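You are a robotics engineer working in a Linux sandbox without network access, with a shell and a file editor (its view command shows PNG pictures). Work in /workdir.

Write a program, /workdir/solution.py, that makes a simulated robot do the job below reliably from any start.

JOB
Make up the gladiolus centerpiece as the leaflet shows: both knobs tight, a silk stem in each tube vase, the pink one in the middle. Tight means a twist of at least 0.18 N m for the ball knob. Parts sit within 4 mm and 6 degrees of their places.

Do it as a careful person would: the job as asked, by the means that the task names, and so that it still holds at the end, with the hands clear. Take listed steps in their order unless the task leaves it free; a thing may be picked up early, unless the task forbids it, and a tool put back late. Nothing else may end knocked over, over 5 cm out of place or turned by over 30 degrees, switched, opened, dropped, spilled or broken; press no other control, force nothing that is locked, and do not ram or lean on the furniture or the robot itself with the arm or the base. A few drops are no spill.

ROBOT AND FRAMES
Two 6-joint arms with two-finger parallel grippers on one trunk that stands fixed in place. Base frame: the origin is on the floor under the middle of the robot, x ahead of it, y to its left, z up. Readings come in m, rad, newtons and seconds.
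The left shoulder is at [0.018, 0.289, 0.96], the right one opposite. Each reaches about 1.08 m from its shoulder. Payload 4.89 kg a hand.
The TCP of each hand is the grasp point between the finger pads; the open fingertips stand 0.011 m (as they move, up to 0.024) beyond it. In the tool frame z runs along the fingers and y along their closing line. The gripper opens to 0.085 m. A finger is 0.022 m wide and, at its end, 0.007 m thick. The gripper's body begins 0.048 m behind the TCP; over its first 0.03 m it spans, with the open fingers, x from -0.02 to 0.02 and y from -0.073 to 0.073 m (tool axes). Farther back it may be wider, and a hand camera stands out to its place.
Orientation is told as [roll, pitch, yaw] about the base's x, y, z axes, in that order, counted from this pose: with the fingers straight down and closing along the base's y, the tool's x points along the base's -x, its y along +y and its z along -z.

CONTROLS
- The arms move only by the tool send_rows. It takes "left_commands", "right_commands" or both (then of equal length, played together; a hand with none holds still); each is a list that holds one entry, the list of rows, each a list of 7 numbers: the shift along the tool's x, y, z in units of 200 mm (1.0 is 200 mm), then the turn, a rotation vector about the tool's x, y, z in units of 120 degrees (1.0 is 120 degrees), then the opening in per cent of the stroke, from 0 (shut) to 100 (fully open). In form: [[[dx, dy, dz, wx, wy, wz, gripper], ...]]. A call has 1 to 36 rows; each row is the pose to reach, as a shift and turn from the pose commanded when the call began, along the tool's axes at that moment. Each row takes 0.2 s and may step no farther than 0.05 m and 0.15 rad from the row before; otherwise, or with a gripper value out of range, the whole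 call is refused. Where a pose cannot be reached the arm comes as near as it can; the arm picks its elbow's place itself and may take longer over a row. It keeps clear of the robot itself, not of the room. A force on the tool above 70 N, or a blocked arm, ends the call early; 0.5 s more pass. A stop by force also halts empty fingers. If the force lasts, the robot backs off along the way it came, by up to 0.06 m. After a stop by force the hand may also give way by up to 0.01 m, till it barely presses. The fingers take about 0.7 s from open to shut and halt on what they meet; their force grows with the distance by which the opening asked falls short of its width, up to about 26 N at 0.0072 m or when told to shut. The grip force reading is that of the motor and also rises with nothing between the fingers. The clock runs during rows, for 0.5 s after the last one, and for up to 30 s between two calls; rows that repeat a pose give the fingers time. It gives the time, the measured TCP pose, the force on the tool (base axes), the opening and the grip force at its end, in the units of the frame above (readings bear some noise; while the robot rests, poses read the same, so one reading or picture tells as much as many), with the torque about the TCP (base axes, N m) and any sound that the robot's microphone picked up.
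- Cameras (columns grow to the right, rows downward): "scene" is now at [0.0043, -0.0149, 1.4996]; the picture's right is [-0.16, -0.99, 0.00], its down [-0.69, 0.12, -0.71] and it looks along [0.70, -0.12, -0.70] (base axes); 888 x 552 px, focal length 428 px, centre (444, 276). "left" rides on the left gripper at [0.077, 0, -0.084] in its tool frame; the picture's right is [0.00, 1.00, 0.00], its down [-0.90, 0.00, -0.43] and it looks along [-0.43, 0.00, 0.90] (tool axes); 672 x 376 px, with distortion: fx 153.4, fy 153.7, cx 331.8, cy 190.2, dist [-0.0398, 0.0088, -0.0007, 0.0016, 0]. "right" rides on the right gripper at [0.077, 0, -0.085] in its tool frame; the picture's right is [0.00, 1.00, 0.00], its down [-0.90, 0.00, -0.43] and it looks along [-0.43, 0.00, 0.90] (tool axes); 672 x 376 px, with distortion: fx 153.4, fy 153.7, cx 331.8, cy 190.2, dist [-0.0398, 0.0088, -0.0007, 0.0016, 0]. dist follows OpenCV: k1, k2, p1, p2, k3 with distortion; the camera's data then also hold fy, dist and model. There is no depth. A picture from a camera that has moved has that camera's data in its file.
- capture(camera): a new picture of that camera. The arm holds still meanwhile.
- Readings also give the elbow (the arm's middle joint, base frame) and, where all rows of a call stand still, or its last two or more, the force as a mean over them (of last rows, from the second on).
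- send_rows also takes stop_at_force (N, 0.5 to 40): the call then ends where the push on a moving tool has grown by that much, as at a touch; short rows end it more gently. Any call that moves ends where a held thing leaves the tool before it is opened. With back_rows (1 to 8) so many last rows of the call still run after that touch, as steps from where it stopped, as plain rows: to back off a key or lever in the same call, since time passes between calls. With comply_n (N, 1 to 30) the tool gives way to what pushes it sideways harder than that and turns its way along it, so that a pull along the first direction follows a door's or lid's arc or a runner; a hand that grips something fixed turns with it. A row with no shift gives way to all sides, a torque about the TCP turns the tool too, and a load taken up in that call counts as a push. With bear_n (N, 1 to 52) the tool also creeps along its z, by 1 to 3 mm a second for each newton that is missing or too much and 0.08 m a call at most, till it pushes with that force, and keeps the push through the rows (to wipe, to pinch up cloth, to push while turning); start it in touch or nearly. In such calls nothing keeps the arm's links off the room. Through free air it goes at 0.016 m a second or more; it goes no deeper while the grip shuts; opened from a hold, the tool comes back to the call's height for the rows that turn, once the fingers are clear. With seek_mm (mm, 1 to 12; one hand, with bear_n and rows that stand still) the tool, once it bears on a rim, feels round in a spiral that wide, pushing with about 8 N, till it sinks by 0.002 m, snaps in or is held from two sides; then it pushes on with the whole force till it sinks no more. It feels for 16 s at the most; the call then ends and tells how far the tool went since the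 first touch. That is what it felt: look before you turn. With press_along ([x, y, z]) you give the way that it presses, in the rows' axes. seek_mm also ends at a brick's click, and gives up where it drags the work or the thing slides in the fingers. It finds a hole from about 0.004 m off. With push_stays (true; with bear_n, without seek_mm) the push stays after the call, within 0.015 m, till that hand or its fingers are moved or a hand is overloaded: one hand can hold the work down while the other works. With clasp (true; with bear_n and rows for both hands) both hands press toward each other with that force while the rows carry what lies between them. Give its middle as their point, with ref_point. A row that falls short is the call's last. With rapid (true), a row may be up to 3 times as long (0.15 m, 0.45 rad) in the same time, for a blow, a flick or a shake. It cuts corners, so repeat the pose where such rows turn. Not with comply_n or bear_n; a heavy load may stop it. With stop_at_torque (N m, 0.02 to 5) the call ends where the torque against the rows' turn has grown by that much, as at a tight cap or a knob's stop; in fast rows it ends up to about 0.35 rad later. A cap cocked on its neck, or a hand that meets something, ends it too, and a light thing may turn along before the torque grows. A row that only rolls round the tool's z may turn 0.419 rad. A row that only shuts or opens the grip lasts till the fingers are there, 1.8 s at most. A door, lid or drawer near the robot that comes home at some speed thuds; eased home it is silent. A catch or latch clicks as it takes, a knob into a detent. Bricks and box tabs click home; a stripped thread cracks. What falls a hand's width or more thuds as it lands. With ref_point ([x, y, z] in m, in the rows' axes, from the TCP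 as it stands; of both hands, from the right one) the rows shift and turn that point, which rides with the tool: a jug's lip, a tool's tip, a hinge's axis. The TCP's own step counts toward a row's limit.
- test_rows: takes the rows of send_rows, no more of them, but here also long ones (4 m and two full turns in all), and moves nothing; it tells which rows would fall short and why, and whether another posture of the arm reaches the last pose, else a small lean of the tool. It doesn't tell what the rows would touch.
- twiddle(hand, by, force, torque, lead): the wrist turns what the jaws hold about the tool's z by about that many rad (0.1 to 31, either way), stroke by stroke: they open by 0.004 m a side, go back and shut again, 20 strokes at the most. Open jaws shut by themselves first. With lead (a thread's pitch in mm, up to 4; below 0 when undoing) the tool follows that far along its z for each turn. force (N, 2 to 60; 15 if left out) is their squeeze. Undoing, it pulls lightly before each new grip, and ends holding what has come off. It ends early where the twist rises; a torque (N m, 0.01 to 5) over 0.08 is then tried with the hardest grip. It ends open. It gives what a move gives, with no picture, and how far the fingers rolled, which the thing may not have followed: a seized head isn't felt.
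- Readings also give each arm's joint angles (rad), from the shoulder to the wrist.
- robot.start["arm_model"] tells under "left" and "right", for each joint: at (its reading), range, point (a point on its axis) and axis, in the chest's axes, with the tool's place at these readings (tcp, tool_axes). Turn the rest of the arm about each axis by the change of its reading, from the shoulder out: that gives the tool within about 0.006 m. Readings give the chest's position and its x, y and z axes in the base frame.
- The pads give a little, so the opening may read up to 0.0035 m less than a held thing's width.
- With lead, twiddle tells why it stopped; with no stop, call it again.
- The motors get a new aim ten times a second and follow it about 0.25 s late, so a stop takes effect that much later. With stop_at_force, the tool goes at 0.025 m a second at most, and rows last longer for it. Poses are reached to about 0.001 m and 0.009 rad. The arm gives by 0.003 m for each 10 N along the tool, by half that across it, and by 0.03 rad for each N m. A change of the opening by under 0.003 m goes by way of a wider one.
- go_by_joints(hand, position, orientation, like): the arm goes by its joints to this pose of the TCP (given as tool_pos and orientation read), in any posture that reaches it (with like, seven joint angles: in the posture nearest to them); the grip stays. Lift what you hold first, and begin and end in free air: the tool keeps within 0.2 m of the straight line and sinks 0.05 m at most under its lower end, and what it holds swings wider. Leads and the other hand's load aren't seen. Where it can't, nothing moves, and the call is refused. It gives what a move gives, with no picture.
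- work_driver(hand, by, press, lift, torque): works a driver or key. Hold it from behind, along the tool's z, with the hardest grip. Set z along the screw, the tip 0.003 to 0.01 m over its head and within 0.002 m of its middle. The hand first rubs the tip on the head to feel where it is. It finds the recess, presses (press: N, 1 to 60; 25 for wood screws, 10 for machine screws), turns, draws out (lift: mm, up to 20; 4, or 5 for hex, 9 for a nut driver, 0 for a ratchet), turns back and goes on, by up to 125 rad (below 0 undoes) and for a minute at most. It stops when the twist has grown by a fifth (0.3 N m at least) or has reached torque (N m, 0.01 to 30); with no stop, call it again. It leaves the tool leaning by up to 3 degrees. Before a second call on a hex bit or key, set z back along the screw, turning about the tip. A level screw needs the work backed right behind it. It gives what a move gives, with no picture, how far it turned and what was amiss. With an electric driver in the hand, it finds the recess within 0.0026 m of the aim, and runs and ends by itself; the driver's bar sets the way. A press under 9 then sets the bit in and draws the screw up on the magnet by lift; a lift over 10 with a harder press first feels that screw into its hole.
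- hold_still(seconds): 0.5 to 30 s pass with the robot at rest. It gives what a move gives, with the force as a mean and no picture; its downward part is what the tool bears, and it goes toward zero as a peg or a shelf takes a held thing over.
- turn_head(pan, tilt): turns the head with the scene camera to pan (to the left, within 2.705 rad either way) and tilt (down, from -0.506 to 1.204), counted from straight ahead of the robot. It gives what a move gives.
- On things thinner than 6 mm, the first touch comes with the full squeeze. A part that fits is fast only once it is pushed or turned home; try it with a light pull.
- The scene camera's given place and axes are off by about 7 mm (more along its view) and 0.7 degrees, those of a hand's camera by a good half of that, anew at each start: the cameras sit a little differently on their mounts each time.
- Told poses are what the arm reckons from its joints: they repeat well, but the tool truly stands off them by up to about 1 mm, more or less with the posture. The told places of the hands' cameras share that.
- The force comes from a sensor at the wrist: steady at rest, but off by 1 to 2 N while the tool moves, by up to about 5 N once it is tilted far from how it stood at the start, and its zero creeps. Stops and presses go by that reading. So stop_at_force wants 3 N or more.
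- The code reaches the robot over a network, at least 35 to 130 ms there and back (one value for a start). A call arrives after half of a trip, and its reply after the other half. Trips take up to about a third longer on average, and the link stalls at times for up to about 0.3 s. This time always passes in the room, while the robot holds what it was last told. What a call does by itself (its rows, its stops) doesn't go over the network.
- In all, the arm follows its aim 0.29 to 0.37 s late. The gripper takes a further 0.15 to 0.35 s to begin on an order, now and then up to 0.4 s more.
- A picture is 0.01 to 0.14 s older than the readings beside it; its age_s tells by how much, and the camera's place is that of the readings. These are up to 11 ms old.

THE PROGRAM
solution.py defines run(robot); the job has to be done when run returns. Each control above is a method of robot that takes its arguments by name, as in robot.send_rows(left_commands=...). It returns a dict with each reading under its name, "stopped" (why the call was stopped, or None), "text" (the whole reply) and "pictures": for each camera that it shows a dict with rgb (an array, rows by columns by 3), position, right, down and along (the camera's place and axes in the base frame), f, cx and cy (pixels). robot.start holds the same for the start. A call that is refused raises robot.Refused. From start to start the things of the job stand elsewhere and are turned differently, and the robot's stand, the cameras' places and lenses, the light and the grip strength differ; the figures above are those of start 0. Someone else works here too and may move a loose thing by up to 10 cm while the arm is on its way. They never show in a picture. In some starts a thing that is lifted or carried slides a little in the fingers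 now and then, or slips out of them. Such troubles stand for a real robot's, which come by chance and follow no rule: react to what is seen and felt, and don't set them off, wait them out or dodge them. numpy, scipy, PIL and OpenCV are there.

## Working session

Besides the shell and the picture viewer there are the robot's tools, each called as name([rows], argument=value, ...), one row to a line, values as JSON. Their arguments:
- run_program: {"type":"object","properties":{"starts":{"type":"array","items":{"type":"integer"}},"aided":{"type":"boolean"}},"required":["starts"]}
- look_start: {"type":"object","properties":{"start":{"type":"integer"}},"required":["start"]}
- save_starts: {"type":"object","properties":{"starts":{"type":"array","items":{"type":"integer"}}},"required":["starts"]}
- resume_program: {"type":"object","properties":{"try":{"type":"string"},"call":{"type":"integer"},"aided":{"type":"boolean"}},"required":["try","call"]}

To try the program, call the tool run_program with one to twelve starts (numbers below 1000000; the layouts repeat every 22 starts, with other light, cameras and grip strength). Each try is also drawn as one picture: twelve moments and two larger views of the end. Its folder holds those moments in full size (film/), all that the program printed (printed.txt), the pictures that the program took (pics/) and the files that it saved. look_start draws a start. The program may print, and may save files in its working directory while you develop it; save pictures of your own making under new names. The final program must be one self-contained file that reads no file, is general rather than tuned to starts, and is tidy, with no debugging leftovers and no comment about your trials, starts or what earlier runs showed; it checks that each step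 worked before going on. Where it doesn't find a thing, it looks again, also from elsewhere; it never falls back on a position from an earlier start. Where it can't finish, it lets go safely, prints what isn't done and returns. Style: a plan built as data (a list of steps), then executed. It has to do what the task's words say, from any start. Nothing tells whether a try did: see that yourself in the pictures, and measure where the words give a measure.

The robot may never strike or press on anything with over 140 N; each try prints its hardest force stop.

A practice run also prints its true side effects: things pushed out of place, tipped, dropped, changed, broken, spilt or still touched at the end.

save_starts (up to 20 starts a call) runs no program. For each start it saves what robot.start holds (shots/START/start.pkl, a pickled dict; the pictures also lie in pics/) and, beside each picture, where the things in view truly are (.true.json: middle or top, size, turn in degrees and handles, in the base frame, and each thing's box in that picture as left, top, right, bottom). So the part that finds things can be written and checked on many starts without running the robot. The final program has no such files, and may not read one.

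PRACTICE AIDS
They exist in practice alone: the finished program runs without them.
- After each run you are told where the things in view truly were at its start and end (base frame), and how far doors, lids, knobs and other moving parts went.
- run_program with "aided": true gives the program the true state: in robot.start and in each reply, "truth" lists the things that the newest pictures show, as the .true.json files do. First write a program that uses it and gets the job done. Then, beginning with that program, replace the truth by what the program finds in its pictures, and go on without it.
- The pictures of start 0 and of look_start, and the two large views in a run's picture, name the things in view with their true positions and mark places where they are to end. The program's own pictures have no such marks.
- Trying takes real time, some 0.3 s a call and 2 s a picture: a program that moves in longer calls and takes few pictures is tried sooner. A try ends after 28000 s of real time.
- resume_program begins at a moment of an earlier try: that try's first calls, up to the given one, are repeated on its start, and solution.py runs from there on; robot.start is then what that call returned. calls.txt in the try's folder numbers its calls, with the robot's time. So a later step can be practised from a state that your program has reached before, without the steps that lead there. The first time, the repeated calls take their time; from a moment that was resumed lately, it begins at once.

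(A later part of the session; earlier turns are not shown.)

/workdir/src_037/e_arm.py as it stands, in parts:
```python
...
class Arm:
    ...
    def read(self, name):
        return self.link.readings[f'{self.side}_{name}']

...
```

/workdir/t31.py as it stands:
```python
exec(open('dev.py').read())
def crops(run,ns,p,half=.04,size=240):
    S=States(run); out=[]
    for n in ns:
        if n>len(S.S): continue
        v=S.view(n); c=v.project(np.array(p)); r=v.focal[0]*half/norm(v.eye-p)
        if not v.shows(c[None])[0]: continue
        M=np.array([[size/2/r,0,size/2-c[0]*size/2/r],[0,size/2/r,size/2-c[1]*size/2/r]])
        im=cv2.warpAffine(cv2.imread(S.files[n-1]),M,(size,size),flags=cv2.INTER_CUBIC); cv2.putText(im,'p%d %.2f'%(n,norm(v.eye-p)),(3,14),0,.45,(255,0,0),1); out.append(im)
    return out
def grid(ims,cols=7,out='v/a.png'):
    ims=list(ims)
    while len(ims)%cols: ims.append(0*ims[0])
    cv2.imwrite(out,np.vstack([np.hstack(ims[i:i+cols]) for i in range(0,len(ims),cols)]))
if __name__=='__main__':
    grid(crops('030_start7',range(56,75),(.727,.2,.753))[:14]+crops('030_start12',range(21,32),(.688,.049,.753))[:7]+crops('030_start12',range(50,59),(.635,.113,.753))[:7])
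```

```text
truly, at the start (base frame, m): vase stand base middle [0.823, -0.286, 0.804], turned -12.0 degrees; top rail middle [0.664, -0.047, 0.746], turned -84.0 degrees; tube vase middle [0.677, 0.179, 0.812], turned 100.0 degrees; silk gladiolus middle [0.815, -0.5, 0.776], turned -85.0 degrees; tube vase middle [0.913, 0.212, 0.812], turned 118.0 degrees; silk gladiolus middle [0.821, -0.575, 0.776], turned -85.0 degrees; tube vase middle [1.006, 0.123, 0.812], turned 146.0 degrees; silk gladiolus middle [0.808, -0.426, 0.776], turned -85.0 degrees; ball knob middle [0.665, 0.248, 0.757], turned 143.0 degrees; ball knob middle [0.784, 0.206, 0.757], turned -101.0 degrees; garage door remote middle [0.76, 0.34, 0.748], turned 7.0 degrees; blue mailer right inner wall middle [0.745, 0.443, 0.741], turned to -0.0 degrees (shut 90.0, open 0.0)
truly, at the end (base frame, m): vase stand base middle [0.792, -0.266, 0.804], turned -13.0 degrees; top rail middle [0.792, -0.266, 0.854], turned 167.0 degrees; tube vase middle [0.792, -0.266, 0.824], turned 18.0 degrees; silk gladiolus middle [0.815, -0.502, 0.776], turned -85.0 degrees; tube vase middle [0.861, -0.381, 0.752], turned 100.0 degrees; silk gladiolus middle [0.821, -0.577, 0.776], turned -85.0 degrees; tube vase middle [0.86, -0.282, 0.824], turned 144.0 degrees; silk gladiolus middle [0.809, -0.428, 0.776], turned -85.0 degrees; ball knob middle [0.677, -0.24, 0.877], turned 95.0 degrees; ball knob middle [0.907, -0.292, 0.877], turned -68.0 degrees
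truly, parts that move: blue mailer right inner wall turns from 90 (shut) to 0 (open) degrees: -0 at the start, -0 to -0 on the way, -0 at the end; blue mailer right wall top turns from 90 (shut) to 0 (open) degrees: -0 at the start, -0 to -0 on the way, -0 at the end; blue mailer right outer wall turns from 90 (shut) to 0 (open) degrees: -0 at the start, -0 to -0 on the way, -0 at the end; blue mailer right front ear turns from 90 (shut) to 0 (open) degrees: -0 at the start, -0 to -0 on the way, -0 at the end; blue mailer right back ear turns from 90 (shut) to 0 (open) degrees: 0 at the start, 0 to 0 on the way, 0 at the end; blue mailer right lid wing turns from 90 (shut) to 0 (open) degrees: 0 at the start, 0 to 0 on the way, 0 at the end
set the rail on the posts: the rail has slipped out of the right hand
screw a knob onto the far post: the knob has slipped out of the right hand
stand a tube vase in the far hole: the tube vase has slipped out of the right hand
stand a tube vase in the far hole: the tube vase has slipped out of the right hand
stand a tube vase in the near hole: the tube vase had to be dragged clear first
stand a tube vase in the near hole: no hand can get at the tube vase
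stand a tube vase in the near hole: no hand can get at the tube vase
stand a tube vase in the near hole: no hand can get at the tube vase
stand a tube vase in the near hole: no hand can get at the tube vase
stand a tube vase in the near hole: no hand can get at the tube vase
stand a tube vase in the near hole: no hand can get at the tube vase
Not done: stand a tube vase in the near hole; put a white stem in the far vase; put the pink stem in the middle vase; put a white stem in the near vase; clear the hands and look the centerpiece over
end t1775 cpu 163 calls 553 pics 166

start 120: the program ran to its end; ended at 1913 s after 653 calls; force stops 0; side effects: vases knob1 was dropped, not set down; vases rail was dropped, not set down; vases tube2 was dropped, not set down; picture: runs/037_start120/film.png
truly, at the start (base frame, m): vase stand base middle [0.789, -0.13, 0.804], turned 176.0 degrees; top rail middle [0.866, 0.116, 0.746], turned 7.0 degrees; tube vase middle [0.732, 0.223, 0.812], turned -49.0 degrees; silk gladiolus middle [0.96, -0.361, 0.776], turned -98.0 degrees; tube vase middle [0.74, 0.337, 0.812], turned 159.0 degrees; silk gladiolus middle [0.949, -0.435, 0.776], turned -98.0 degrees; tube vase middle [0.801, 0.033, 0.812], turned -61.0 degrees; silk gladiolus middle [0.97, -0.286, 0.776], turned -98.0 degrees; ball knob middle [0.65, 0.192, 0.757], turned -103.0 degrees; ball knob middle [0.691, 0.038, 0.757], turned 27.0 degrees; garage door remote middle [0.76, 0.49, 0.748], turned 7.0 degrees
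truly, at the end (base frame, m): vase stand base middle [0.78, -0.13, 0.804], turned 157.0 degrees; top rail middle [0.779, -0.13, 0.854], turned -24.0 degrees; tube vase middle [0.779, -0.13, 0.824], turned -23.0 degrees; silk gladiolus middle [0.843, -0.147, 0.938], turned -22.0 degrees; tube vase middle [0.844, -0.158, 0.824], turned 106.0 degrees; silk gladiolus middle [0.782, -0.12, 0.939], turned -59.0 degrees; tube vase middle [0.715, -0.102, 0.824], turned 124.0 degrees; silk gladiolus middle [0.725, -0.099, 0.938], turned -70.0 degrees; ball knob middle [0.888, -0.177, 0.877], turned -134.0 degrees; ball knob middle [0.671, -0.083, 0.877], turned -58.0 degrees
truly, parts that move: blue mailer right inner wall turns from 90 (shut) to 0 (open) degrees: -0 at the start, -0 to -0 on the way, -0 at the end; blue mailer right wall top turns from 90 (shut) to 0 (open) degrees: -0 at the start, -0 to -0 on the way, -0 at the end; blue mailer right outer wall turns from 90 (shut) to 0 (open) degrees: -0 at the start, -0 to -0 on the way, -0 at the end; blue mailer right front ear turns from 90 (shut) to 0 (open) degrees: -0 at the start, -0 to -0 on the way, -0 at the end; blue mailer right back ear turns from 90 (shut) to 0 (open) degrees: 0 at the start, 0 to 0 on the way, 0 at the end
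set the rail on the posts: the rail has slipped out of the left hand
screw a knob onto the far post: the knob has slipped out of the right hand
screw a knob onto the near post: the knob had to be dragged clear first
screw a knob onto the near post: the knob had to be dragged clear first
stand a tube vase in the far hole: the tube vase has slipped out of the right hand
stand a tube vase in the far hole: the tube vase has slipped out of the right hand
The centerpiece is made up.
end t1913 cpu 106 calls 653 pics 169

start 121: the program ran to its end; ended at 1712 s after 545 calls; force stops 0; side effects: vases rail was dropped, not set down; vases tube1 was dropped, not set down; picture: runs/037_start121/film.png
truly, at the start (base frame, m): vase stand base middle [0.861, -0.125, 0.804], turned 165.0 degrees; top rail middle [0.831, 0.068, 0.746], turned -15.0 degrees; tube vase middle [0.845, 0.308, 0.812], turned 3.0 degrees; silk gladiolus middle [0.837, -0.361, 0.776], turned -86.0 degrees; tube vase middle [0.839, 0.361, 0.812], turned 64.0 degrees; silk gladiolus middle [0.843, -0.436, 0.776], turned -86.0 degrees; tube vase middle [1.024, 0.001, 0.812], turned -171.0 degrees; silk gladiolus middle [0.831, -0.286, 0.776], turned -86.0 degrees; ball knob middle [0.819, 0.42, 0.757], turned 95.0 degrees; ball knob middle [0.695, 0.217, 0.757], turned 134.0 degrees; garage door remote middle [0.76, 0.49, 0.748], turned 7.0 degrees; blue mailer right inner wall middle [0.745, 0.593, 0.741], turned to -0.0 degrees (shut 90.0, open 0.0); blue mailer right wall top middle [0.745, 0.625, 0.741], turned to -0.0 degrees (shut 90.0, open 0.0); blue mailer right front ear middle [0.671, 0.67, 0.741], turned to -0.0 degrees (shut 90.0, open 0.0); blue mailer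 right outer wall middle [0.745, 0.657, 0.741], turned to -0.0 degrees (shut 90.0, open 0.0); stem rest middle [0.829, -0.362, 0.759], turned -86.0 degrees
truly, at the end (base frame, m): vase stand base middle [0.78, -0.105, 0.804], turned 146.0 degrees; top rail middle [0.779, -0.105, 0.854], turned -34.0 degrees; tube vase middle [0.837, -0.144, 0.824], turned -16.0 degrees; silk gladiolus middle [0.731, -0.064, 0.938], turned -107.0 degrees; tube vase middle [0.721, -0.066, 0.824], turned -80.0 degrees; silk gladiolus middle [0.786, -0.097, 0.939], turned -86.0 degrees; tube vase middle [0.78, -0.104, 0.824], turned -113.0 degrees; silk gladiolus middle [0.841, -0.147, 0.939], turned -56.0 degrees; ball knob middle [0.681, -0.04, 0.877], turned 54.0 degrees; ball knob middle [0.878, -0.17, 0.877], turned 127.0 degrees
truly, parts that move: blue mailer right inner wall turns from 90 (shut) to 0 (open) degrees: -0 at the start, -0 to -0 on the way, -0 at the end; blue mailer right wall top turns from 90 (shut) to 0 (open) degrees: -0 at the start, -0 to -0 on the way, -0 at the end; blue mailer right front ear turns from 90 (shut) to 0 (open) degrees: -0 at the start, -0 to -0 on the way, -0 at the end; blue mailer right outer wall turns from 90 (shut) to 0 (open) degrees: -0 at the start, -0 to -0 on the way, -0 at the end; blue mailer right back ear turns from 90 (shut) to 0 (open) degrees: 0 at the start, 0 to 0 on the way, 0 at the end
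set the rail on the posts: the rail has slipped out of the right hand
screw a knob onto the far post: the knob has slipped out of the right hand
stand a tube vase in the far hole: the tube vase has slipped out of the left hand
stand a tube vase in the far hole: the tube vase has slipped out of the left hand
stand a tube vase in the near hole: the tube vase had to be dragged clear first
The centerpiece is made up.
end t1712 cpu 115 calls 545 pics 155

start 122: the program ran to its end; ended at 1121 s after 364 calls; force stops 0; side effects: none; picture: runs/037_start122/film.png
truly, at the start (base frame, m): vase stand base middle [0.763, -0.117, 0.804], turned 75.0 degrees; top rail middle [0.953, -0.185, 0.746], turned -104.0 degrees; tube vase middle [0.735, 0.12, 0.812], turned 27.0 degrees; silk gladiolus middle [0.843, -0.52, 0.776], turned -94.0 degrees; tube vase middle [0.727, 0.203, 0.812], turned -11.0 degrees; silk gladiolus middle [0.837, -0.595, 0.776], turned -94.0 degrees; tube vase middle [0.882, 0.013, 0.812], turned -2.0 degrees; silk gladiolus middle [0.848, -0.446, 0.776], turned -94.0 degrees; ball knob middle [0.631, 0.064, 0.757], turned -172.0 degrees; ball knob middle [0.727, 0.068, 0.757], turned 45.0 degrees; garage door remote middle [0.76, 0.34, 0.748], turned 7.0 degrees; blue mailer right inner wall middle [0.745, 0.443, 0.741], turned to -0.0 degrees (shut 90.0, open 0.0); tube holder middle [0.86, 0.095, 0.753], turned -90.0 degrees; blue mailer right wall top middle [0.745, 0.475, 0.741], turned to -0.0 degrees (shut 90.0, open 0.0); blue mailer right outer wall middle [0.745, 0.507, 0.741], turned to -0.0 degrees (shut 90.0, open 0.0); blue mailer right front ear middle [0.671, 0.52, 0.741], turned to -0.0 degrees (shut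 90.0, open 0.0)
truly, at the end (base frame, m): vase stand base middle [0.763, -0.117, 0.804], turned 75.0 degrees; top rail middle [0.763, -0.117, 0.854], turned -105.0 degrees; tube vase middle [0.735, 0.12, 0.812], turned 27.0 degrees; silk gladiolus middle [0.843, -0.52, 0.776], turned -94.0 degrees; tube vase middle [0.727, 0.203, 0.812], turned -11.0 degrees; silk gladiolus middle [0.837, -0.595, 0.776], turned -94.0 degrees; tube vase middle [0.882, 0.013, 0.812], turned -2.0 degrees; silk gladiolus middle [0.848, -0.446, 0.776], turned -94.0 degrees; ball knob middle [0.794, -0.03, 0.877], turned 120.0 degrees; ball knob middle [0.661, -0.065, 0.757], turned -30.0 degrees
truly, parts that move: blue mailer right inner wall turns from 90 (shut) to 0 (open) degrees: -0 at the start, -0 to -0 on the way, -0 at the end; blue mailer right wall top turns from 90 (shut) to 0 (open) degrees: -0 at the start, -0 to -0 on the way, -0 at the end; blue mailer right outer wall turns from 90 (shut) to 0 (open) degrees: -0 at the start, -0 to -0 on the way, -0 at the end; blue mailer right front ear turns from 90 (shut) to 0 (open) degrees: -0 at the start, -0 to -0 on the way, -0 at the end; blue mailer right back ear turns from 90 (shut) to 0 (open) degrees: 0 at the start, 0 to 0 on the way, 0 at the end; blue mailer right lid wing turns from 90 (shut) to 0 (open) degrees: 0 at the start, 0 to 0 on the way, 0 at the end
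set the rail on the posts: the rail has slipped out of the right hand
screw a knob onto the far post: the knob has slipped out of the right hand
screw a knob onto the far post: something is in the way of the right hand
screw a knob onto the far post: something is in the way of the right hand
screw a knob onto the far post: something is in the way of the right hand
screw a knob onto the far post: something is in the way of the right hand
screw a knob onto the far post: something is in the way of the right hand
screw a knob onto the far post: something is in the way of the right hand
Not done: screw a knob onto the far post; tighten the far knob; screw a knob onto the near post; tighten the near knob; stand a tube vase in the far hole; stand a tube vase in the middle hole; stand a tube vase in the near hole; put a white stem in the far vase; put the pink stem in the middle vase; put a white stem in the near vase; clear the hands and look the centerpiece over
end t1121 cpu 259 calls 364 pics 127

start 123: the program ran to its end; ended at 1691 s after 500 calls; force stops 0; side effects: vases knob1 on the floor; picture: runs/037_start123/film.png
truly, at the start (base frame, m): vase stand base middle [0.794, -0.153, 0.804], turned -177.0 degrees; top rail middle [0.881, 0.022, 0.746], turned 176.0 degrees; tube vase middle [0.653, 0.025, 0.812], turned 32.0 degrees; silk gladiolus middle [0.801, -0.41, 0.776], turned -87.0 degrees; tube vase middle [0.814, 0.095, 0.812], turned -71.0 degrees; silk gladiolus middle [0.806, -0.485, 0.776], turned -87.0 degrees; tube vase middle [1.019, 0.109, 0.812], turned -65.0 degrees; silk gladiolus middle [0.797, -0.335, 0.776], turned -87.0 degrees; ball knob middle [0.693, 0.222, 0.757], turned -170.0 degrees; ball knob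 middle [0.749, -0.049, 0.757], turned -160.0 degrees; stem rest middle [0.793, -0.41, 0.759], turned -87.0 degrees; garage door remote middle [0.76, 0.39, 0.748], turned 7.0 degrees; blue mailer right inner wall middle [0.745, 0.493, 0.741], turned to -0.0 degrees (shut 90.0, open 0.0); tube holder middle [0.86, 0.145, 0.753], turned -90.0 degrees
truly, at the end (base frame, m): vase stand base middle [0.782, -0.171, 0.804], turned 165.0 degrees; top rail middle [0.782, -0.171, 0.854], turned 165.0 degrees; tube vase middle [0.653, 0.025, 0.812], turned 32.0 degrees; silk gladiolus middle [0.801, -0.41, 0.776], turned -87.0 degrees; tube vase middle [0.814, 0.095, 0.812], turned -71.0 degrees; silk gladiolus middle [0.806, -0.485, 0.776], turned -87.0 degrees; tube vase middle [1.019, 0.109, 0.812], turned -65.0 degrees; silk gladiolus middle [0.797, -0.335, 0.776], turned -87.0 degrees; ball knob middle [0.897, -0.201, 0.877], turned -158.0 degrees; ball knob middle [0.452, -0.604, 0.013], turned 176.0 degrees
truly, parts that move: blue mailer right inner wall turns from 90 (shut) to 0 (open) degrees: -0 at the start, -0 to -0 on the way, -0 at the end; blue mailer right wall top turns from 90 (shut) to 0 (open) degrees: -0 at the start, -0 to -0 on the way, -0 at the end; blue mailer right outer wall turns from 90 (shut) to 0 (open) degrees: -0 at the start, -0 to -0 on the way, -0 at the end; blue mailer right front ear turns from 90 (shut) to 0 (open) degrees: -0 at the start, -0 to -0 on the way, -0 at the end; blue mailer right back ear turns from 90 (shut) to 0 (open) degrees: 0 at the start, 0 to 0 on the way, 0 at the end; blue mailer right lid wing turns from 90 (shut) to 0 (open) degrees: 0 at the start, 0 to 0 on the way, 0 at the end
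set the rail on the posts: the rail has slipped out of the right hand
set the rail on the posts: the rail had to be dragged clear first
screw a knob onto the far post: the knob has slipped out of the right hand
screw a knob onto the near post: no such knob is in sight
screw a knob onto the near post: no such knob is in sight
screw a knob onto the near post: no such knob is in sight
screw a knob onto the near post: no such knob is in sight
screw a knob onto the near post: no such knob is in sight
screw a knob onto the near post: no such knob is in sight
screw a knob onto the near post: no such knob is in sight
Not done: screw a knob onto the near post; tighten the near knob; stand a tube vase in the far hole; stand a tube vase in the middle hole; stand a tube vase in the near hole; put a white stem in the far vase; put the pink stem in the middle vase; put a white stem in the near vase; clear the hands and look the centerpiece over
end t1691 cpu 381 calls 500 pics 185
```

```bash
cd /workdir
F='best stem\|best tube\|in hand'; grep -v "$F" runs/037_start122/log.txt | sed -n 50,110p | cut -c1-190
```

```text
   best stand 0.38 ('(0.7628 -0.1172 0.7398 y75.2)', 0) 
 384.2   in place p49 knob False a0.09 n148 [0. 1. 2.] a0.14 n166 [ 0. -0.  7.] a0.15 n189 [-1. -2. 13.]
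   best knob 0.55 ('(0.7269 0.0682 0.7400 y0.0)', 0) 
   best knob 0.00 None 
   best knob 0.00 None 
 384.2  take knob right c6.4 p0.30 x-0.003 r0.00 (0.7269 0.0682 0.7400 y0.0) -> (0.6750 0.0100 0.7400 y0.0) cpu 105
 421.5   confirm p50 knob True a0.84 n41 d0.9 (0.7269 0.0673 0.7400 y0.0)
 430.6   confirm p51 knob True a0.62 n46 d0.3 (0.7268 0.0675 0.7400 y0.0)
 435.7   gripped w0.0244 29.2 [ 0.   0.2 -1.1] call 138
 451.5   lower to -0.030: True 0.0007 [ 1.  -0.1  0.8]
 457.5  take knob right c2.2 p0.00 x0.000 r0.00 (0.6750 0.0100 0.7400 y0.0) -> (0.7929 -0.0031 0.8598 y-104.8) cpu 105
 460.7   confirm p53 knob True a0.88 n37 d0.3 (0.6751 0.0097 0.7400 y0.0)
 469.8   confirm p54 knob True a0.80 n40 d0.4 (0.6750 0.0101 0.7400 y0.0)
 474.7   gripped w0.0252 28.6 [0.  0.3 0.7] call 157
 483.5   confirm p56 stand True a0.87 n220 d0.7 (0.7633 -0.1171 0.7401 y-104.8)
 487.7   confirm p57 stand True a0.82 n217 d0.3 (0.7631 -0.1172 0.7403 y-104.8)
screw a knob onto the far post: something is in the way of the right hand
 506.1   lower to -0.030: True 0.0006 [-0.4 -0.1  0.4]
   best stand 0.58 ('(0.7627 -0.1171 0.7399 y75.2)', 0) 
 564.9   in place p67 knob False a0.12 n164 [0. 1. 2.] a0.14 n198 [-0. -0.  5.] a0.13 n232 [ 1. -1. 15.]
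   best knob 0.62 ('(0.6748 0.0111 0.7400 y0.0)', 0) 
   best knob 0.00 None 
   best knob 0.00 None 
   best stand 0.42 ('(0.7627 -0.1171 0.7399 y75.2)', 0) 
 643.8   in place p76 knob False a0.11 n146 [ 0. -2. -0.] a0.19 n157 [-1. -4.  5.] a0.12 n178 [-1. -1. 13.]
   best knob 0.57 ('(0.6752 0.0108 0.7400 y0.0)', 0) 
   best knob 0.00 None 
   best knob 0.00 None 
 643.8  take knob right c2.2 p0.00 x0.000 r0.00 (0.6752 0.0108 0.7400 y0.0) -> (0.7928 -0.0030 0.8599 y-104.8) cpu 169
 680.9   confirm p77 knob True a0.85 n36 d0.5 (0.6749 0.0104 0.7400 y0.0)
 688.6   confirm p78 knob True a0.84 n39 d0.3 (0.6750 0.0106 0.7400 y0.0)
 694.7   gripped w0.0252 29.0 [ 0.   0.3 -0.2] call 222
 703.5   confirm p80 stand True a0.86 n220 d0.5 (0.7630 -0.1169 0.7401 y-104.8)
 707.9   confirm p81 stand True a0.82 n222 d0.2 (0.7630 -0.1170 0.7402 y-104.9)
screw a knob onto the far post: something is in the way of the right hand
 715.4   confirm p83 stand True a0.85 n220 d0.2 (0.7631 -0.1169 0.7403 y-104.8)
 719.6   confirm p84 stand True a0.82 n217 d0.2 (0.7630 -0.1170 0.7404 y-104.8)
screw a knob onto the far post: something is in the way of the right hand
 737.8   lower to -0.030: True 0.0004 [0.2 0.1 0.7]
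   best stand 0.50 ('(0.7626 -0.1172 0.7400 y75.2)', 0) 
 796.5   in place p94 knob False a0.12 n191 [1. 0. 3.] a0.17 n214 [-2.  2.  7.] a0.10 n238 [ 0. -1. 12.]
   best knob 0.64 ('(0.6749 0.0105 0.7400 y0.0)', 0) 
   best knob 0.00 None 
   best knob 0.00 None 
   best stand 0.54 ('(0.7626 -0.1171 0.7400 y75.3)', 0) 
 878.4   in place p103 knob False a0.08 n174 [ 1. -2.  2.] a0.14 n211 [-1. -2.  6.] a0.29 n234 [-6. -4. 10.]
   best knob 0.68 ('(0.6748 0.0104 0.7400 y0.0)', 0) 
   best knob 0.00 None 
   best knob 0.00 None 
 878.4  take knob right c2.2 p0.00 x0.000 r0.00 (0.6748 0.0104 0.7400 y0.0) -> (0.7926 -0.0030 0.8600 y-104.7) cpu 231
 913.9   confirm p104 knob True a0.85 n36 d0.9 (0.6749 0.0095 0.7400 y0.0)
 918.8   confirm p105 knob True a0.84 n39 d0.3 (0.6749 0.0099 0.7400 y0.0)
 924.6   gripped w0.0252 28.8 [-0.4  0.   0.3] call 292
 933.5   confirm p107 stand True a0.86 n220 d0.9 (0.7632 -0.1171 0.7402 y-104.9)
 937.7   confirm p108 stand True a0.81 n223 d0.2 (0.7630 -0.1171 0.7402 y-104.9)
screw a knob onto the far post: something is in the way of the right hand
 945.2   confirm p110 stand True a0.87 n220 d0.3 (0.7632 -0.1169 0.7403 y-104.8)
 949.6   confirm p111 stand True a0.82 n215 d0.2 (0.7630 -0.1169 0.7404 y-104.9)
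screw a knob onto the far post: something is in the way of the right hand
 968.1   lower to -0.030: True 0.0005 [-0.1 -0.2  0.3]
   best stand 0.38 ('(0.7628 -0.1171 0.7399 y75.2)', 0) 
```

```bash
cd /workdir && F='best stem\|best tube\|best knob'; grep -v "$F" runs/037_start114/log.txt | sed -n 14,100p | cut -c1-170
```

```text
  72.7   confirm p10 rail True a0.90 n198 d0.5 (0.8748 0.1690 0.7399 y177.2)
  81.5   confirm p11 rail True a0.93 n178 d0.4 (0.8747 0.1692 0.7402 y177.3)
  87.2   gripped w0.0461 29.4 [0.7 0.2 1.5] call 30
  90.5   in hand p12 a0.89 n152 [-0.2  0.1  0.1] [0. 0. 0.] 
  95.5   in hand p13 a0.74 n152 [-0.2  0.1  0.2] [0. 1. 0.] 
  95.5   confirm p13 base True a0.90 n128 d0.2 (0.7769 -0.0618 0.7399 y18.2)
 100.0   in hand p14 a0.81 n152 [-0.1  0.   0.1] [0. 1. 0.] 
 100.0   confirm p14 base True a0.00 n0 d0.0 (0.7769 -0.0618 0.7399 y18.2)
 101.7  FORCED DROP rail [ 0.779 -0.045  0.915] call 37
set the rail on the posts: the rail has slipped out of the left hand
   best stand 0.00 None 
   best base 0.46 ('(0.7770 -0.0617 0.7398 y18.2)', 0) 
   best rail 0.00 None 
   best rail 0.00 None 
   best stand 0.00 None 
   best base 0.46 ('(0.7770 -0.0617 0.7399 y18.2)', 0) 
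   best rail 0.00 None 
   best rail 0.00 None 
set the rail on the posts: no such rail is in sight
   best stand 0.00 None 
   best base 0.40 ('(0.7769 -0.0617 0.7400 y18.2)', 0) 
   best rail 0.00 None 
   best rail 0.32 ('(0.7185 -0.0545 0.7910 b-169 t0.92)', 11) 
 306.1  take rail left c1.0 p-0.30 x0.004 r0.00 (0.7185 -0.0545 0.7910 b-169 t0.92) -> (0.7769 -0.0617 0.8480 y18.2) cpu 97
 343.3   confirm p40 rail False a0.54 n208 d0.0 (0.7185 -0.0545 0.7910 b-169 t0.92)
   best rail 0.00 None 
   best rail 0.28 ('(0.7982 -0.0393 0.8000 b-170 t0.90)', 11) 
 343.3  take rail left c0.7 p0.15 x-0.002 r0.00 (0.7982 -0.0393 0.8000 b-170 t0.90) -> (0.7769 -0.0617 0.8480 y18.2) cpu 97
 354.4   confirm p41 rail False a0.17 n179 d0.0 (0.7982 -0.0393 0.8000 b-170 t0.90)
   best rail 0.00 None 
   best rail 0.00 None 
set the rail on the posts: the rail is not where it was
   best stand 0.00 None 
   best base 0.45 ('(0.7770 -0.0619 0.7397 y18.2)', 0) 
   best rail 0.00 None 
   best rail 0.00 None 
   best stand 0.00 None 
   best base 0.45 ('(0.7771 -0.0617 0.7401 y18.2)', 0) 
   best rail 0.00 None 
   best rail 0.00 None 
set the rail on the posts: no such rail is in sight
   best stand 0.00 None 
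   best base 0.39 ('(0.7768 -0.0617 0.7400 y18.2)', 0) 
   best rail 0.00 None 
   best rail 0.00 None 
   best stand 0.00 None 
   best base 0.48 ('(0.7769 -0.0618 0.7399 y18.2)', 0) 
   best rail 0.00 None 
   best rail 0.00 None 
set the rail on the posts: no such rail is in sight
   best stand 0.00 None 
   best base 0.42 ('(0.7772 -0.0618 0.7401 y18.2)', 0) 
   best rail 0.00 None 
   best rail 0.00 None 
   best stand 0.00 None 
   best base 0.42 ('(0.7768 -0.0618 0.7400 y18.2)', 0) 
   best rail 0.00 None 
   best rail 0.00 None 
set the rail on the posts: no such rail is in sight
   best stand 0.00 None 
   best base 0.47 ('(0.7770 -0.0617 0.7399 y18.2)', 0) 
   best rail 0.00 None 
   best rail 0.00 None 
   best stand 0.00 None 
   best base 0.40 ('(0.7770 -0.0616 0.7401 y18.2)', 0) 
   best rail 0.00 None 
   best rail 0.34 ('(0.7186 -0.0545 0.7910 b-170 t0.92)', 11) 
 975.5  take rail left c0.9 p-0.30 x0.004 r0.00 (0.7186 -0.0545 0.7910 b-170 t0.92) -> (0.7770 -0.0616 0.8481 y18.2) cpu 353
1011.1   confirm p114 rail True a0.56 n208 d0.9 (0.7183 -0.0551 0.7910 b-170 t0.92)
1019.9   confirm p115 rail True a0.58 n178 d0.3 (0.7183 -0.0549 0.7910 b-170 t0.92)
1025.4   gripped w0.0461 29.8 [-0.1 -0.4  0.1] call 270
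1028.7   in hand p116 a0.25 n117 [0. 0. 0.] [0. 0. 0.] 
1032.7   !! call 273 stopped in row 9 (left hand): the held thing left the tool; the commanded pose is now the measured one [0.6558, -0.016, 1.0041] [0.4496, -0.6301, 1.1
set the rail on the posts: the rail has slipped out of the left hand
Not done: set the rail on the posts; screw a knob onto the far post; tighten the far knob; screw a knob onto the near post; tighten the near knob; stand a tube vase in th
end t1043 cpu 355 calls 275 pics 116
```

```bash
cd /workdir && python3 - <<'E'
exec(open('t31.py').read().split("if __name__")[0])
a=crops('037_start114',[16,17,18,21,23,40,114,115],(.73,-.055,.79),.17,330)
b=crops('037_start122',[43,45,48,49,56,57],(.7929,-.003,.87),.06,330)
grid(a[:8]+b[:4],cols=4)
E
grep -n "FORCED" runs/037_start122/log.txt
```

```text
32: 111.1  FORCED DROP rail [ 0.785 -0.128  0.919] call 36
66: 249.9  FORCED DROP knob [ 0.794 -0.028  0.961] call 88
```

View /workdir/v/a.png

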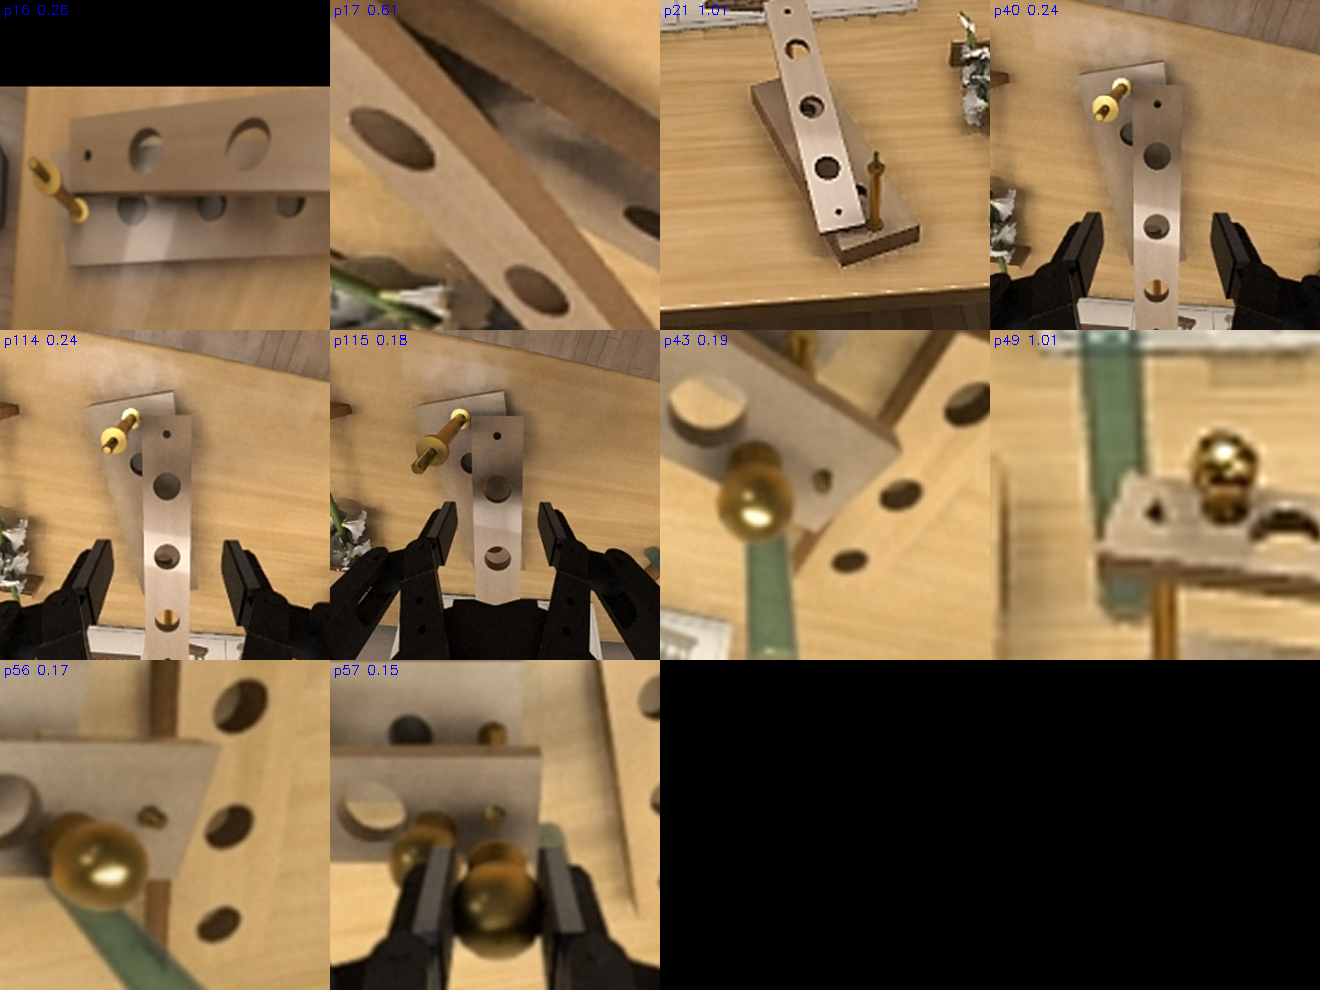

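```bash
cd /workdir && F='best stem\|best tube\|in hand\|best stand'; echo == 113; grep -v "$F" runs/037_start113/log.txt | sed -n '/near post/,$p' | cut -c1-170 | head -70; for s in 115 123; do echo == $s; grep -n -A3 "FORCED DROP knob" runs/037_start$s/log.txt | cut -c1-150; grep -n "best knob\|take knob\|take stand" runs/037_start$s/log.txt | head -12 | cut -c1-150; done
```

```text
== 113
 0.07/9 0.10/9 0.13/9 0.13/8 0.14/7 0.18/9 0.22/9 0.24/8 0.28/9 598.6 STEP screw a knob onto the near post call 183 cpu 42
 598.6  DRAG knob right c68.7 p0.83 x-0.032 r0.45 (0.9173 -0.2517 0.7439 b69 t0.45) -> (0.9132 -0.2270 0.7439 b69 t0.45) cpu 43
 605.4   confirm p54 knob False a0.48 n33 d0.0 (0.9173 -0.2517 0.7439 b69 t0.45)
   best knob 0.58 ('(0.9145 -0.2163 0.7708 b-84 t-0.89)', 1) 
screw a knob onto the near post: the knob is not where it was
 658.5   in place p63 knob False a0.07 n182 [ 0. -1. -0.] a0.11 n197 [-0. -0.  6.] a0.09 n222 [-0. -1. 14.]
   best knob 0.44 ('(0.9034 -0.2206 0.7691 b-21 t-0.81)', 1) 
   best knob 0.00 None 
 658.5  DRAG knob right c66.4 p2.51 x-0.022 r0.59 (0.9034 -0.2206 0.7691 b-21 t-0.81) -> (0.9123 -0.1972 0.7691 b-21 t-0.81) cpu 64
 684.7   confirm p64 knob True a0.62 n48 d51.0 (0.9025 -0.2250 0.7685 b-1 t-0.78)
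 684.7  DRAG knob right c66.2 p2.47 x-0.021 r0.54 (0.9025 -0.2250 0.7685 b-1 t-0.78) -> (0.9154 -0.2036 0.7685 b-1 t-0.78) cpu 65
 687.9   confirm p65 knob True a0.69 n48 d7.9 (0.9033 -0.2247 0.7692 b-0 t-0.81)
 692.7   confirm p66 knob False a0.45 n43 d0.0 (0.9033 -0.2247 0.7692 b-0 t-0.81)
   best knob 0.55 ('(0.9219 -0.2243 0.7717 b-172 t-0.94)', 1) 
screw a knob onto the near post: the knob is not where it was
 745.8   in place p75 knob False a0.08 n222 [-0.  0.  3.] a0.14 n236 [-0. -1.  6.] a0.12 n262 [ 1.  1. 12.]
   best knob 0.47 ('(0.9102 -0.2421 0.7432 b77 t0.48)', 1) 
   best knob 0.00 None 
 745.8  take knob right c8.4 p0.91 x-0.011 r0.00 (0.9102 -0.2421 0.7432 b77 t0.48) -> (0.7800 -0.0500 0.7400 y0.0) cpu 84
 771.0   confirm p76 knob True a0.68 n38 d28.6 (0.9113 -0.2402 0.7403 b74 t0.63)
 779.9   confirm p77 knob True a0.55 n37 d1.8 (0.9114 -0.2404 0.7403 b74 t0.63)
screw a knob onto the near post: the right hand got no proper grip on the knob
 841.0   in place p86 knob False a0.10 n147 [-0. -0. -0.] a0.11 n197 [-0.  1.  7.] a0.11 n221 [-1.  1. 13.]
   best knob 0.50 ('(0.9061 -0.2407 0.7439 b61 t0.45)', 1) 
   best knob 0.00 None 
 841.0  take knob right c9.5 p0.83 x-0.011 r0.39 (0.9061 -0.2407 0.7439 b61 t0.45) -> (0.7350 -0.0050 0.7400 y0.0) cpu 107
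 869.3   confirm p87 knob True a0.63 n41 d14.6 (0.9093 -0.2405 0.7432 b66 t0.49)
 878.2   confirm p88 knob False a0.47 n38 d0.0 (0.9093 -0.2405 0.7432 b66 t0.49)
   best knob 0.43 ('(0.9202 -0.2212 0.7719 b-129 t-0.95)', 1) 
screw a knob onto the near post: the knob is not where it was
 931.8   in place p97 knob False a0.11 n173 [ 1.  1. -1.] a0.10 n221 [2. 0. 5.] a0.11 n271 [-0.  0. 14.]
   best knob 0.39 ('(0.9092 -0.2409 0.7423 b73 t0.53)', 1) 
   best knob 0.00 None 
 931.8  take knob right c8.5 p0.86 x-0.011 r0.00 (0.9092 -0.2409 0.7423 b73 t0.53) -> (0.7800 -0.0500 0.7400 y0.0) cpu 134
 963.8   confirm p98 knob True a0.71 n37 d31.6 (0.9130 -0.2399 0.7397 b81 t0.66)
 972.6   confirm p99 knob True a0.64 n33 d1.2 (0.9131 -0.2403 0.7397 b81 t0.66)
screw a knob onto the near post: the right hand got no proper grip on the knob
1032.6   in place p108 knob False a0.04 n204 [ 0. -0.  1.] a0.06 n224 [0. 1. 6.] a0.09 n259 [-1. -0. 15.]
   best knob 0.48 ('(0.9084 -0.2417 0.7435 b70 t0.47)', 1) 
   best knob 0.00 None 
1032.6  DRAG knob right c68.1 p0.82 x-0.031 r0.44 (0.9084 -0.2417 0.7435 b70 t0.47) -> (0.9039 -0.2172 0.7435 b70 t0.47) cpu 153
1056.1   confirm p109 knob True a0.70 n45 d36.6 (0.9059 -0.2404 0.7459 b58 t0.35)
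1059.7   !! call 321 time: 1059.7
left_tool_pos: [0.4522, 0.6308, 1.1512]
left_orientation: [0.002, 0.0, -0.005]
left_force: [-1.3, [0.4522, 0.6308, 1.1512] [0.9172, -0.2015, 0.8453]
screw a knob onto the near post: something is in the way of the right hand
1115.5   in place p118 knob False a0.07 n173 [ 1. -1.  2.] a0.12 n174 [-0. -1.  6.] a0.08 n215 [-0. -0. 14.]
   best knob 0.47 ('(0.9105 -0.2402 0.7411 b76 t0.59)', 1) 
   best knob 0.00 None 
1115.5  DRAG knob right c67.9 p0.93 x-0.033 r-0.40 (0.9105 -0.2402 0.7411 b76 t0.59) -> (0.9280 -0.2223 0.7411 b76 t0.59) cpu 171
1140.0   confirm p119 knob True a0.86 n42 d47.4 (0.9061 -0.2389 0.7417 b57 t0.56)
1140.0  DRAG knob right c66.4 p0.62 x-0.025 r0.72 (0.9061 -0.2389 0.7417 b57 t0.56) -> (0.8947 -0.2166 0.7417 b57 t0.56) cpu 172
1145.6   confirm p120 knob True a0.56 n49 d19.0 (0.9044 -0.2392 0.7438 b55 t0.46)
1154.4   confirm p121 knob True a0.62 n40 d46.5 (0.9070 -0.2378 0.7461 b72 t0.34)
1154.4  DRAG knob right c67.5 p1.22 x-0.036 r-0.47 (0.9070 -0.2378 0.7461 b72 t0.34) -> (0.9257 -0.2212 0.7461 b72 t0.34) cpu 172
1160.7   confirm p122 knob True a0.80 n47 d50.2 (0.9054 -0.2388 0.7421 b55 t0.54)
1160.7  DRAG knob right c66.1 p0.62 x-0.025 r0.73 (0.9054 -0.2388 0.7421 b55 t0.54) -> (0.8946 -0.2162 0.7421 b55 t0.54) cpu 173
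1166.6   confirm p123 knob True a0.54 n46 d18.4 (0.9059 -0.2378 0.7431 b62 t0.49)
1175.4   confirm p124 knob True a0.61 n43 d21.9 (0.9069 -0.2389 0.7447 b69 t0.41)
1183.0   bear None [0.4492, 0.6295, 1.1514] [0.8974, -0.1881, 0.7659] [-0.8, -1.1, 0.3] [2.2, -3.3, 5.9]
1187.0   dragged (0.8872 -0.1713 0.8127 b-62 t-0.81) call 363
screw a knob onto the near post: the knob had to be dragged clear first
Not done: screw a knob onto the near post; tighten the near knob; stand a tube vase in the far hole; stand a tube vase in the middle hole; stand a tube vase in the near h
end t1193 cpu 173 calls 364 pics 124
== 115
69: 265.4  FORCED DROP knob [ 0.794 -0.011  0.953] call 101
70- 267.1   SOUND heard: thud, thud
71-screw a knob onto the far post: the knob has slipped out of the right hand
72-   best stand 0.55 ('(0.7713 -0.1168 0.7404 y158.1)', 0) 
20:   best knob 0.70 ('(0.7750 0.1705 0.7400 y0.0)', 0) 
21:   best knob 0.60 ('(0.7208 0.0202 0.7400 y0.0)', 0) 
45:   best knob 0.67 ('(0.7750 0.1705 0.7400 y0.0)', 0) 
46:   best knob 0.55 ('(0.7206 0.0199 0.7400 y0.0)', 0) 
59: 211.8  take stand right c0.0 p0.00 x0.000 r0.00 (0.7914 -0.1173 0.7404 y-3.8) -> (0.7714 -0.1173 0.7404 y-22.1) cpu 29
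64: 237.6  take knob right c2.6 p0.00 x0.000 r0.00 (0.7206 0.0199 0.7400 y0.0) -> (0.8811 -0.1613 0.8609 y158.0) cpu 30
81:   best knob 0.73 ('(0.7750 0.1703 0.7400 y0.0)', 0) 
82:   best knob 0.00 None 
83:   best knob 0.00 None 
93:   best knob 0.76 ('(0.7749 0.1703 0.7400 y0.0)', 0) 
94:   best knob 0.00 None 
95:   best knob 0.00 None 
== 123
90: 344.5  FORCED DROP knob [ 0.89  -0.184  0.891] call 134
91-screw a knob onto the far post: the knob has slipped out of the right hand
92-   best stand 0.45 ('(0.8021 -0.1731 0.7401 y173.5)', 0) 
93- 397.9   in place p56 knob False a0.21 n213 [ 1. -1.  2.] a0.25 n227 [-1. -2.  5.] a0.21 n273 [-1.  1. 14.]
20:   best knob 0.80 ('(0.6943 0.2220 0.7400 y0.0)', 0) 
21:   best knob 0.69 ('(0.7492 -0.0483 0.7400 y0.0)', 0) 
44:   best knob 0.75 ('(0.6942 0.2222 0.7400 y0.0)', 0) 
45:   best knob 0.69 ('(0.7492 -0.0484 0.7400 y0.0)', 0) 
62:   best knob 0.79 ('(0.6941 0.2220 0.7400 y0.0)', 0) 
63:   best knob 0.63 ('(0.7494 -0.0480 0.7400 y0.0)', 0) 
76: 285.2  take stand right c0.0 p0.00 x0.000 r0.00 (0.7935 -0.1526 0.7399 y3.1) -> (0.7735 -0.1726 0.7399 y-6.0) cpu 30
81: 311.5  take knob right c2.5 p0.00 x0.000 r0.00 (0.7494 -0.0480 0.7400 y0.0) -> (0.8905 -0.1841 0.8602 y174.1) cpu 31
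101:   best knob 0.71 ('(0.6940 0.2224 0.7400 y0.0)', 0) 
102:   best knob 0.00 None 
103:   best knob 0.00 None 
113:   best knob 0.73 ('(0.6944 0.2220 0.7400 y0.0)', 0) 
```

```bash
cd /workdir && F='best stem\|best tube\|best stand'; echo == 118; grep -n -B7 -A2 "clear way\|cannot bring" runs/037_start118/log.txt | grep -v "$F" | cut -c1-190; echo == 119; sed -n '/near hole/,$p' runs/037_start119/log.txt | grep -v "best stand\|best knob\|holder" | head -24 | cut -c1-170; echo == 112;  grep -n -B9 -A1 "go through\|not where" runs/037_start112/log.txt | grep -v "$F" | cut -c1-150
```

```text
== 118
80-   best knob 0.50 ('(0.8114 0.0071 0.7488 b148 t0.21)', 1) 
81- 367.1  take knob left c8.3 p1.06 x-0.014 r-0.00 (0.8114 0.0071 0.7488 b148 t0.21) -> (0.6900 0.1600 0.7400 y0.0) cpu 94
82- 403.9   confirm p45 knob True a0.76 n46 d9.5 (0.8110 0.0071 0.7499 b146 t0.15)
83- 412.8   confirm p46 knob True a0.70 n40 d2.9 (0.8110 0.0076 0.7498 b148 t0.16)
84- 418.0   gripped w0.0248 28.7 [-1.5  0.4 -0.6] call 126
85-screw a knob onto the far post: the knob has slipped out of the left hand
86- 422.1   !! call 128 stopped in row 1 (left hand): the held thing left the tool; the commanded pose is now the measured one [0.7897, 0.021, 0.8076] [0.4492, -0.63, 1.1494]
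87:screw a knob onto the far post: the left hand has no clear way
89- 482.8   in place p55 knob False a0.17 n182 [1. 0. 1.] a0.25 n199 [1. 2. 6.] a0.14 n237 [-1. -1. 12.]
--
280-1792.6   confirm p146 stand True a0.85 n153 d0.3 (0.8214 -0.2497 0.7400 y159.6)
281-1792.6   in place p146 tube vase True a0.67 n136 [1. 2. 1.] a0.67 n138 [0. 0. 2.] a0.35 n149 [ 0.  0. 14.] a0.37 n160 [ 1.  0. 14.] a0.34 n148 [ 4.  5. 14.] a0.26 n169 [-3.  6. 15.] a0.3
282-1792.6 STEP stand a tube vase in the near hole call 563 cpu 199
283-1792.6  take tube vase right c8.0 p1.42 x-0.014 r0.00 (0.8773 -0.2104 0.7525 b76 t0.00) -> (0.6750 -0.0950 0.7400 y0.0) cpu 199
284-1799.3   confirm p147 tube vase True a0.66 n104 d1.4 (0.8783 -0.2102 0.7525 b77 t0.00)
285-1808.0   confirm p148 tube vase True a0.73 n127 d1.0 (0.8779 -0.2102 0.7525 b76 t0.00)
286-1813.2   gripped w0.0239 28.6 [0.7 0.6 0.9] call 572
287:stand a tube vase in the near hole: the right hand has no clear way
288-1816.5   in hand p149 a0.81 n113 [ 0.6 -0.5 -0.1] [ 2.  4. -0.] 
289:stand a tube vase in the near hole: the right hand cannot bring the tube vase to its seat
290:while emptying the hand: the right hand has no clear way
291-1827.4   in hand p150 a0.74 n113 [ 1.1 -0.5  3.1] [ 3.  5. -0.] 
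292-1836.2   lower to -0.018: True 0.0116 [-0.7 -0.7  1.2]
== 119
1369.4 STEP stand a tube vase in the near hole call 423 cpu 88
1369.4  DRAG tube vase right c76.1 p1.57 x-0.036 r-0.50 (0.9576 -0.3763 0.7525 b-171 t-0.00) -> (0.9315 -0.3662 0.7525 b-171 t-0.00) cpu 89
1374.7   confirm p111 tube vase True a0.64 n54 d2.3 (0.9576 -0.3759 0.7524 b-170 t-0.00)
1384.0   confirm p112 tube vase True a0.67 n49 d0.5 (0.9579 -0.3760 0.7524 b-170 t-0.00)
1392.6   bear None [0.4478, 0.6286, 1.1529] [0.9258, -0.3708, 0.7885] [-0.4, -1.5, 0.6] [3.2, -0.3, 4.6]
1396.0   dragged (0.9237 -0.3696 0.8265 b70 t-1.00) call 433
stand a tube vase in the near hole: the tube vase had to be dragged clear first
1449.3   in place p121 tube vase False a0.13 n297 [-0.  0.  0.] a0.10 n307 [-1.  0.  7.] a0.11 n319 [-1.  0. 13.] a0.16 n336 [ 1.  0. 14.] a0.18 n345 [ 0.  1. 14.] a0.16 
   best tube vase 0.49 ('(0.9324 -0.3682 0.7525 b-170 t0.00)', 1) 
   best tube vase 0.00 None 
   best stem 0.83 ('(0.6414 -0.5921 0.7769 b4 t0.00)', 0) PINK
   best stem 0.85 ('(0.6351 -0.5173 0.7769 b5 t0.00)', 0) 
   best stem 0.73 ('(0.6291 -0.4422 0.7771 b4 t0.00)', 0) 
stand a tube vase in the near hole: no hand can get at the tube vase
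1517.7   in place p130 tube vase False a0.14 n277 [0. 0. 0.] a0.14 n274 [-0. -0.  6.] a0.28 n336 [ 0.  0. 14.] a0.25 n316 [ 1.  0. 14.] a0.33 n341 [ 0.  1. 14.] a0.28 n32
   best tube vase 0.43 ('(0.9323 -0.3682 0.7525 b-170 t0.00)', 1) 
   best tube vase 0.00 None 
   best stem 0.77 ('(0.6424 -0.5923 0.7769 b4 t0.00)', 0) PINK
   best stem 0.76 ('(0.6366 -0.5175 0.7770 b4 t0.00)', 0) 
   best stem 0.73 ('(0.6302 -0.4424 0.7770 b4 t0.00)', 0) 
stand a tube vase in the near hole: no hand can get at the tube vase
1586.6   in place p139 tube vase False a0.08 n369 [-0.  0.  0.] a0.09 n389 [ 0. -0.  8.] a0.21 n454 [ 0.  0. 14.] a0.20 n454 [ 0.  0. 14.] a0.20 n438 [ 0.  0. 14.] a0.21 
   best tube vase 0.56 ('(0.9332 -0.3681 0.7524 b-170 t-0.00)', 1) 
   best stem 0.79 ('(0.6365 -0.5172 0.7770 b4 t0.00)', 0) 
== 112
216-1331.4   lower to 0.096: True 0.1196 [0.3 0.5 1.2]
217-1335.0   lower to 0.096: True 0.1197 [ 0.6 -0.4  1.4]
218-1338.6   lower to 0.096: True 0.1196 [ 0.2 -0.4  1. ]
219-1342.3   lower to 0.096: True 0.1199 [0.6 0.7 0.5]
220-1345.9   lower to 0.096: True 0.1197 [0.3 0.1 0.2]
221-1349.5   lower to 0.096: True 0.1196 [-0.2 -0.9  0.5]
222-1353.1   lower to 0.096: True 0.1200 [ 0.8 -0.2  0.8]
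223-1356.7   lower to 0.096: True 0.1198 [ 0.5 -0.3  1.6]
224-1361.4   lower to 0.145: False 0.1454 [ 0.1  0.  -0.1]
225:stand a tube vase in the far hole: the tube vase does not go through the rail
226-1361.4   in hand p113 a0.28 n67 [-11.1   0.2   2.3] [ 1. 77. -0.] 
--
242-1418.4   lower to 0.096: True 0.1195 [ 0.5 -0.9  0.4]
243-1422.0   lower to 0.096: True 0.1196 [ 0.9 -0.6  1.1]
244-1425.8   lower to 0.096: True 0.1195 [ 0.2 -0.1  0.6]
245-1429.4   lower to 0.096: True 0.1195 [ 0.5 -0.8  0.9]
246-1433.0   lower to 0.096: True 0.1194 [0.7 0.1 1.1]
247-1436.6   lower to 0.096: True 0.1198 [ 1.1 -1.   0.9]
248-1440.2   lower to 0.096: True 0.1190 [ 0.3 -0.7  0.5]
249-1443.8   lower to 0.096: True 0.1195 [ 0.9 -0.9  1.2]
250-1448.5   lower to 0.145: False 0.1444 [ 1.7 -0.8 -0.7]
251:stand a tube vase in the far hole: the tube vase does not go through the rail
252-1455.3   in hand p116 a0.21 n67 [-11.1   0.2   2.3] [ 1. 77. -0.] 
--
348-1904.7 STEP put a white stem in the near vase call 705 cpu 123
349-1904.7  take stem right c0.7 p1.27 x-0.008 r0.00 (0.6978 -0.3776 0.7771 b-6 t0.00) -> (0.7124 -0.1452 0.7770 y160.8) cpu 123
350-1908.8   confirm p167 stem True a0.90 n68 d0.9 (0.6972 -0.3770 0.7771 b-6 t0.00)
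351-1916.3   confirm p168 stem True a0.92 n68 d0.9 (0.6965 -0.3769 0.7771 b-6 t0.00)
352-1921.4   gripped w0.0072 42.8 [ 0.7 -0.4  2. ] call 713
353-1924.7   in hand p169 a0.91 n52 [-0.9  0.3  0. ] [ 1.  3. -0.] 
354-1935.0   in hand p170 a0.93 n52 [-0.2  0.3 -0.4] [-0.  2. -0.] 
355-1935.0   confirm p170 stand False a0.53 n93 d0.0 (0.7785 -0.1682 0.7400 y160.8)
357:put a white stem in the near vase: the stand is not where it was
358-1935.0   in hand p171 a0.93 n52 [-0.4  0.3 -0.3] [-0.  3. -0.] 
```

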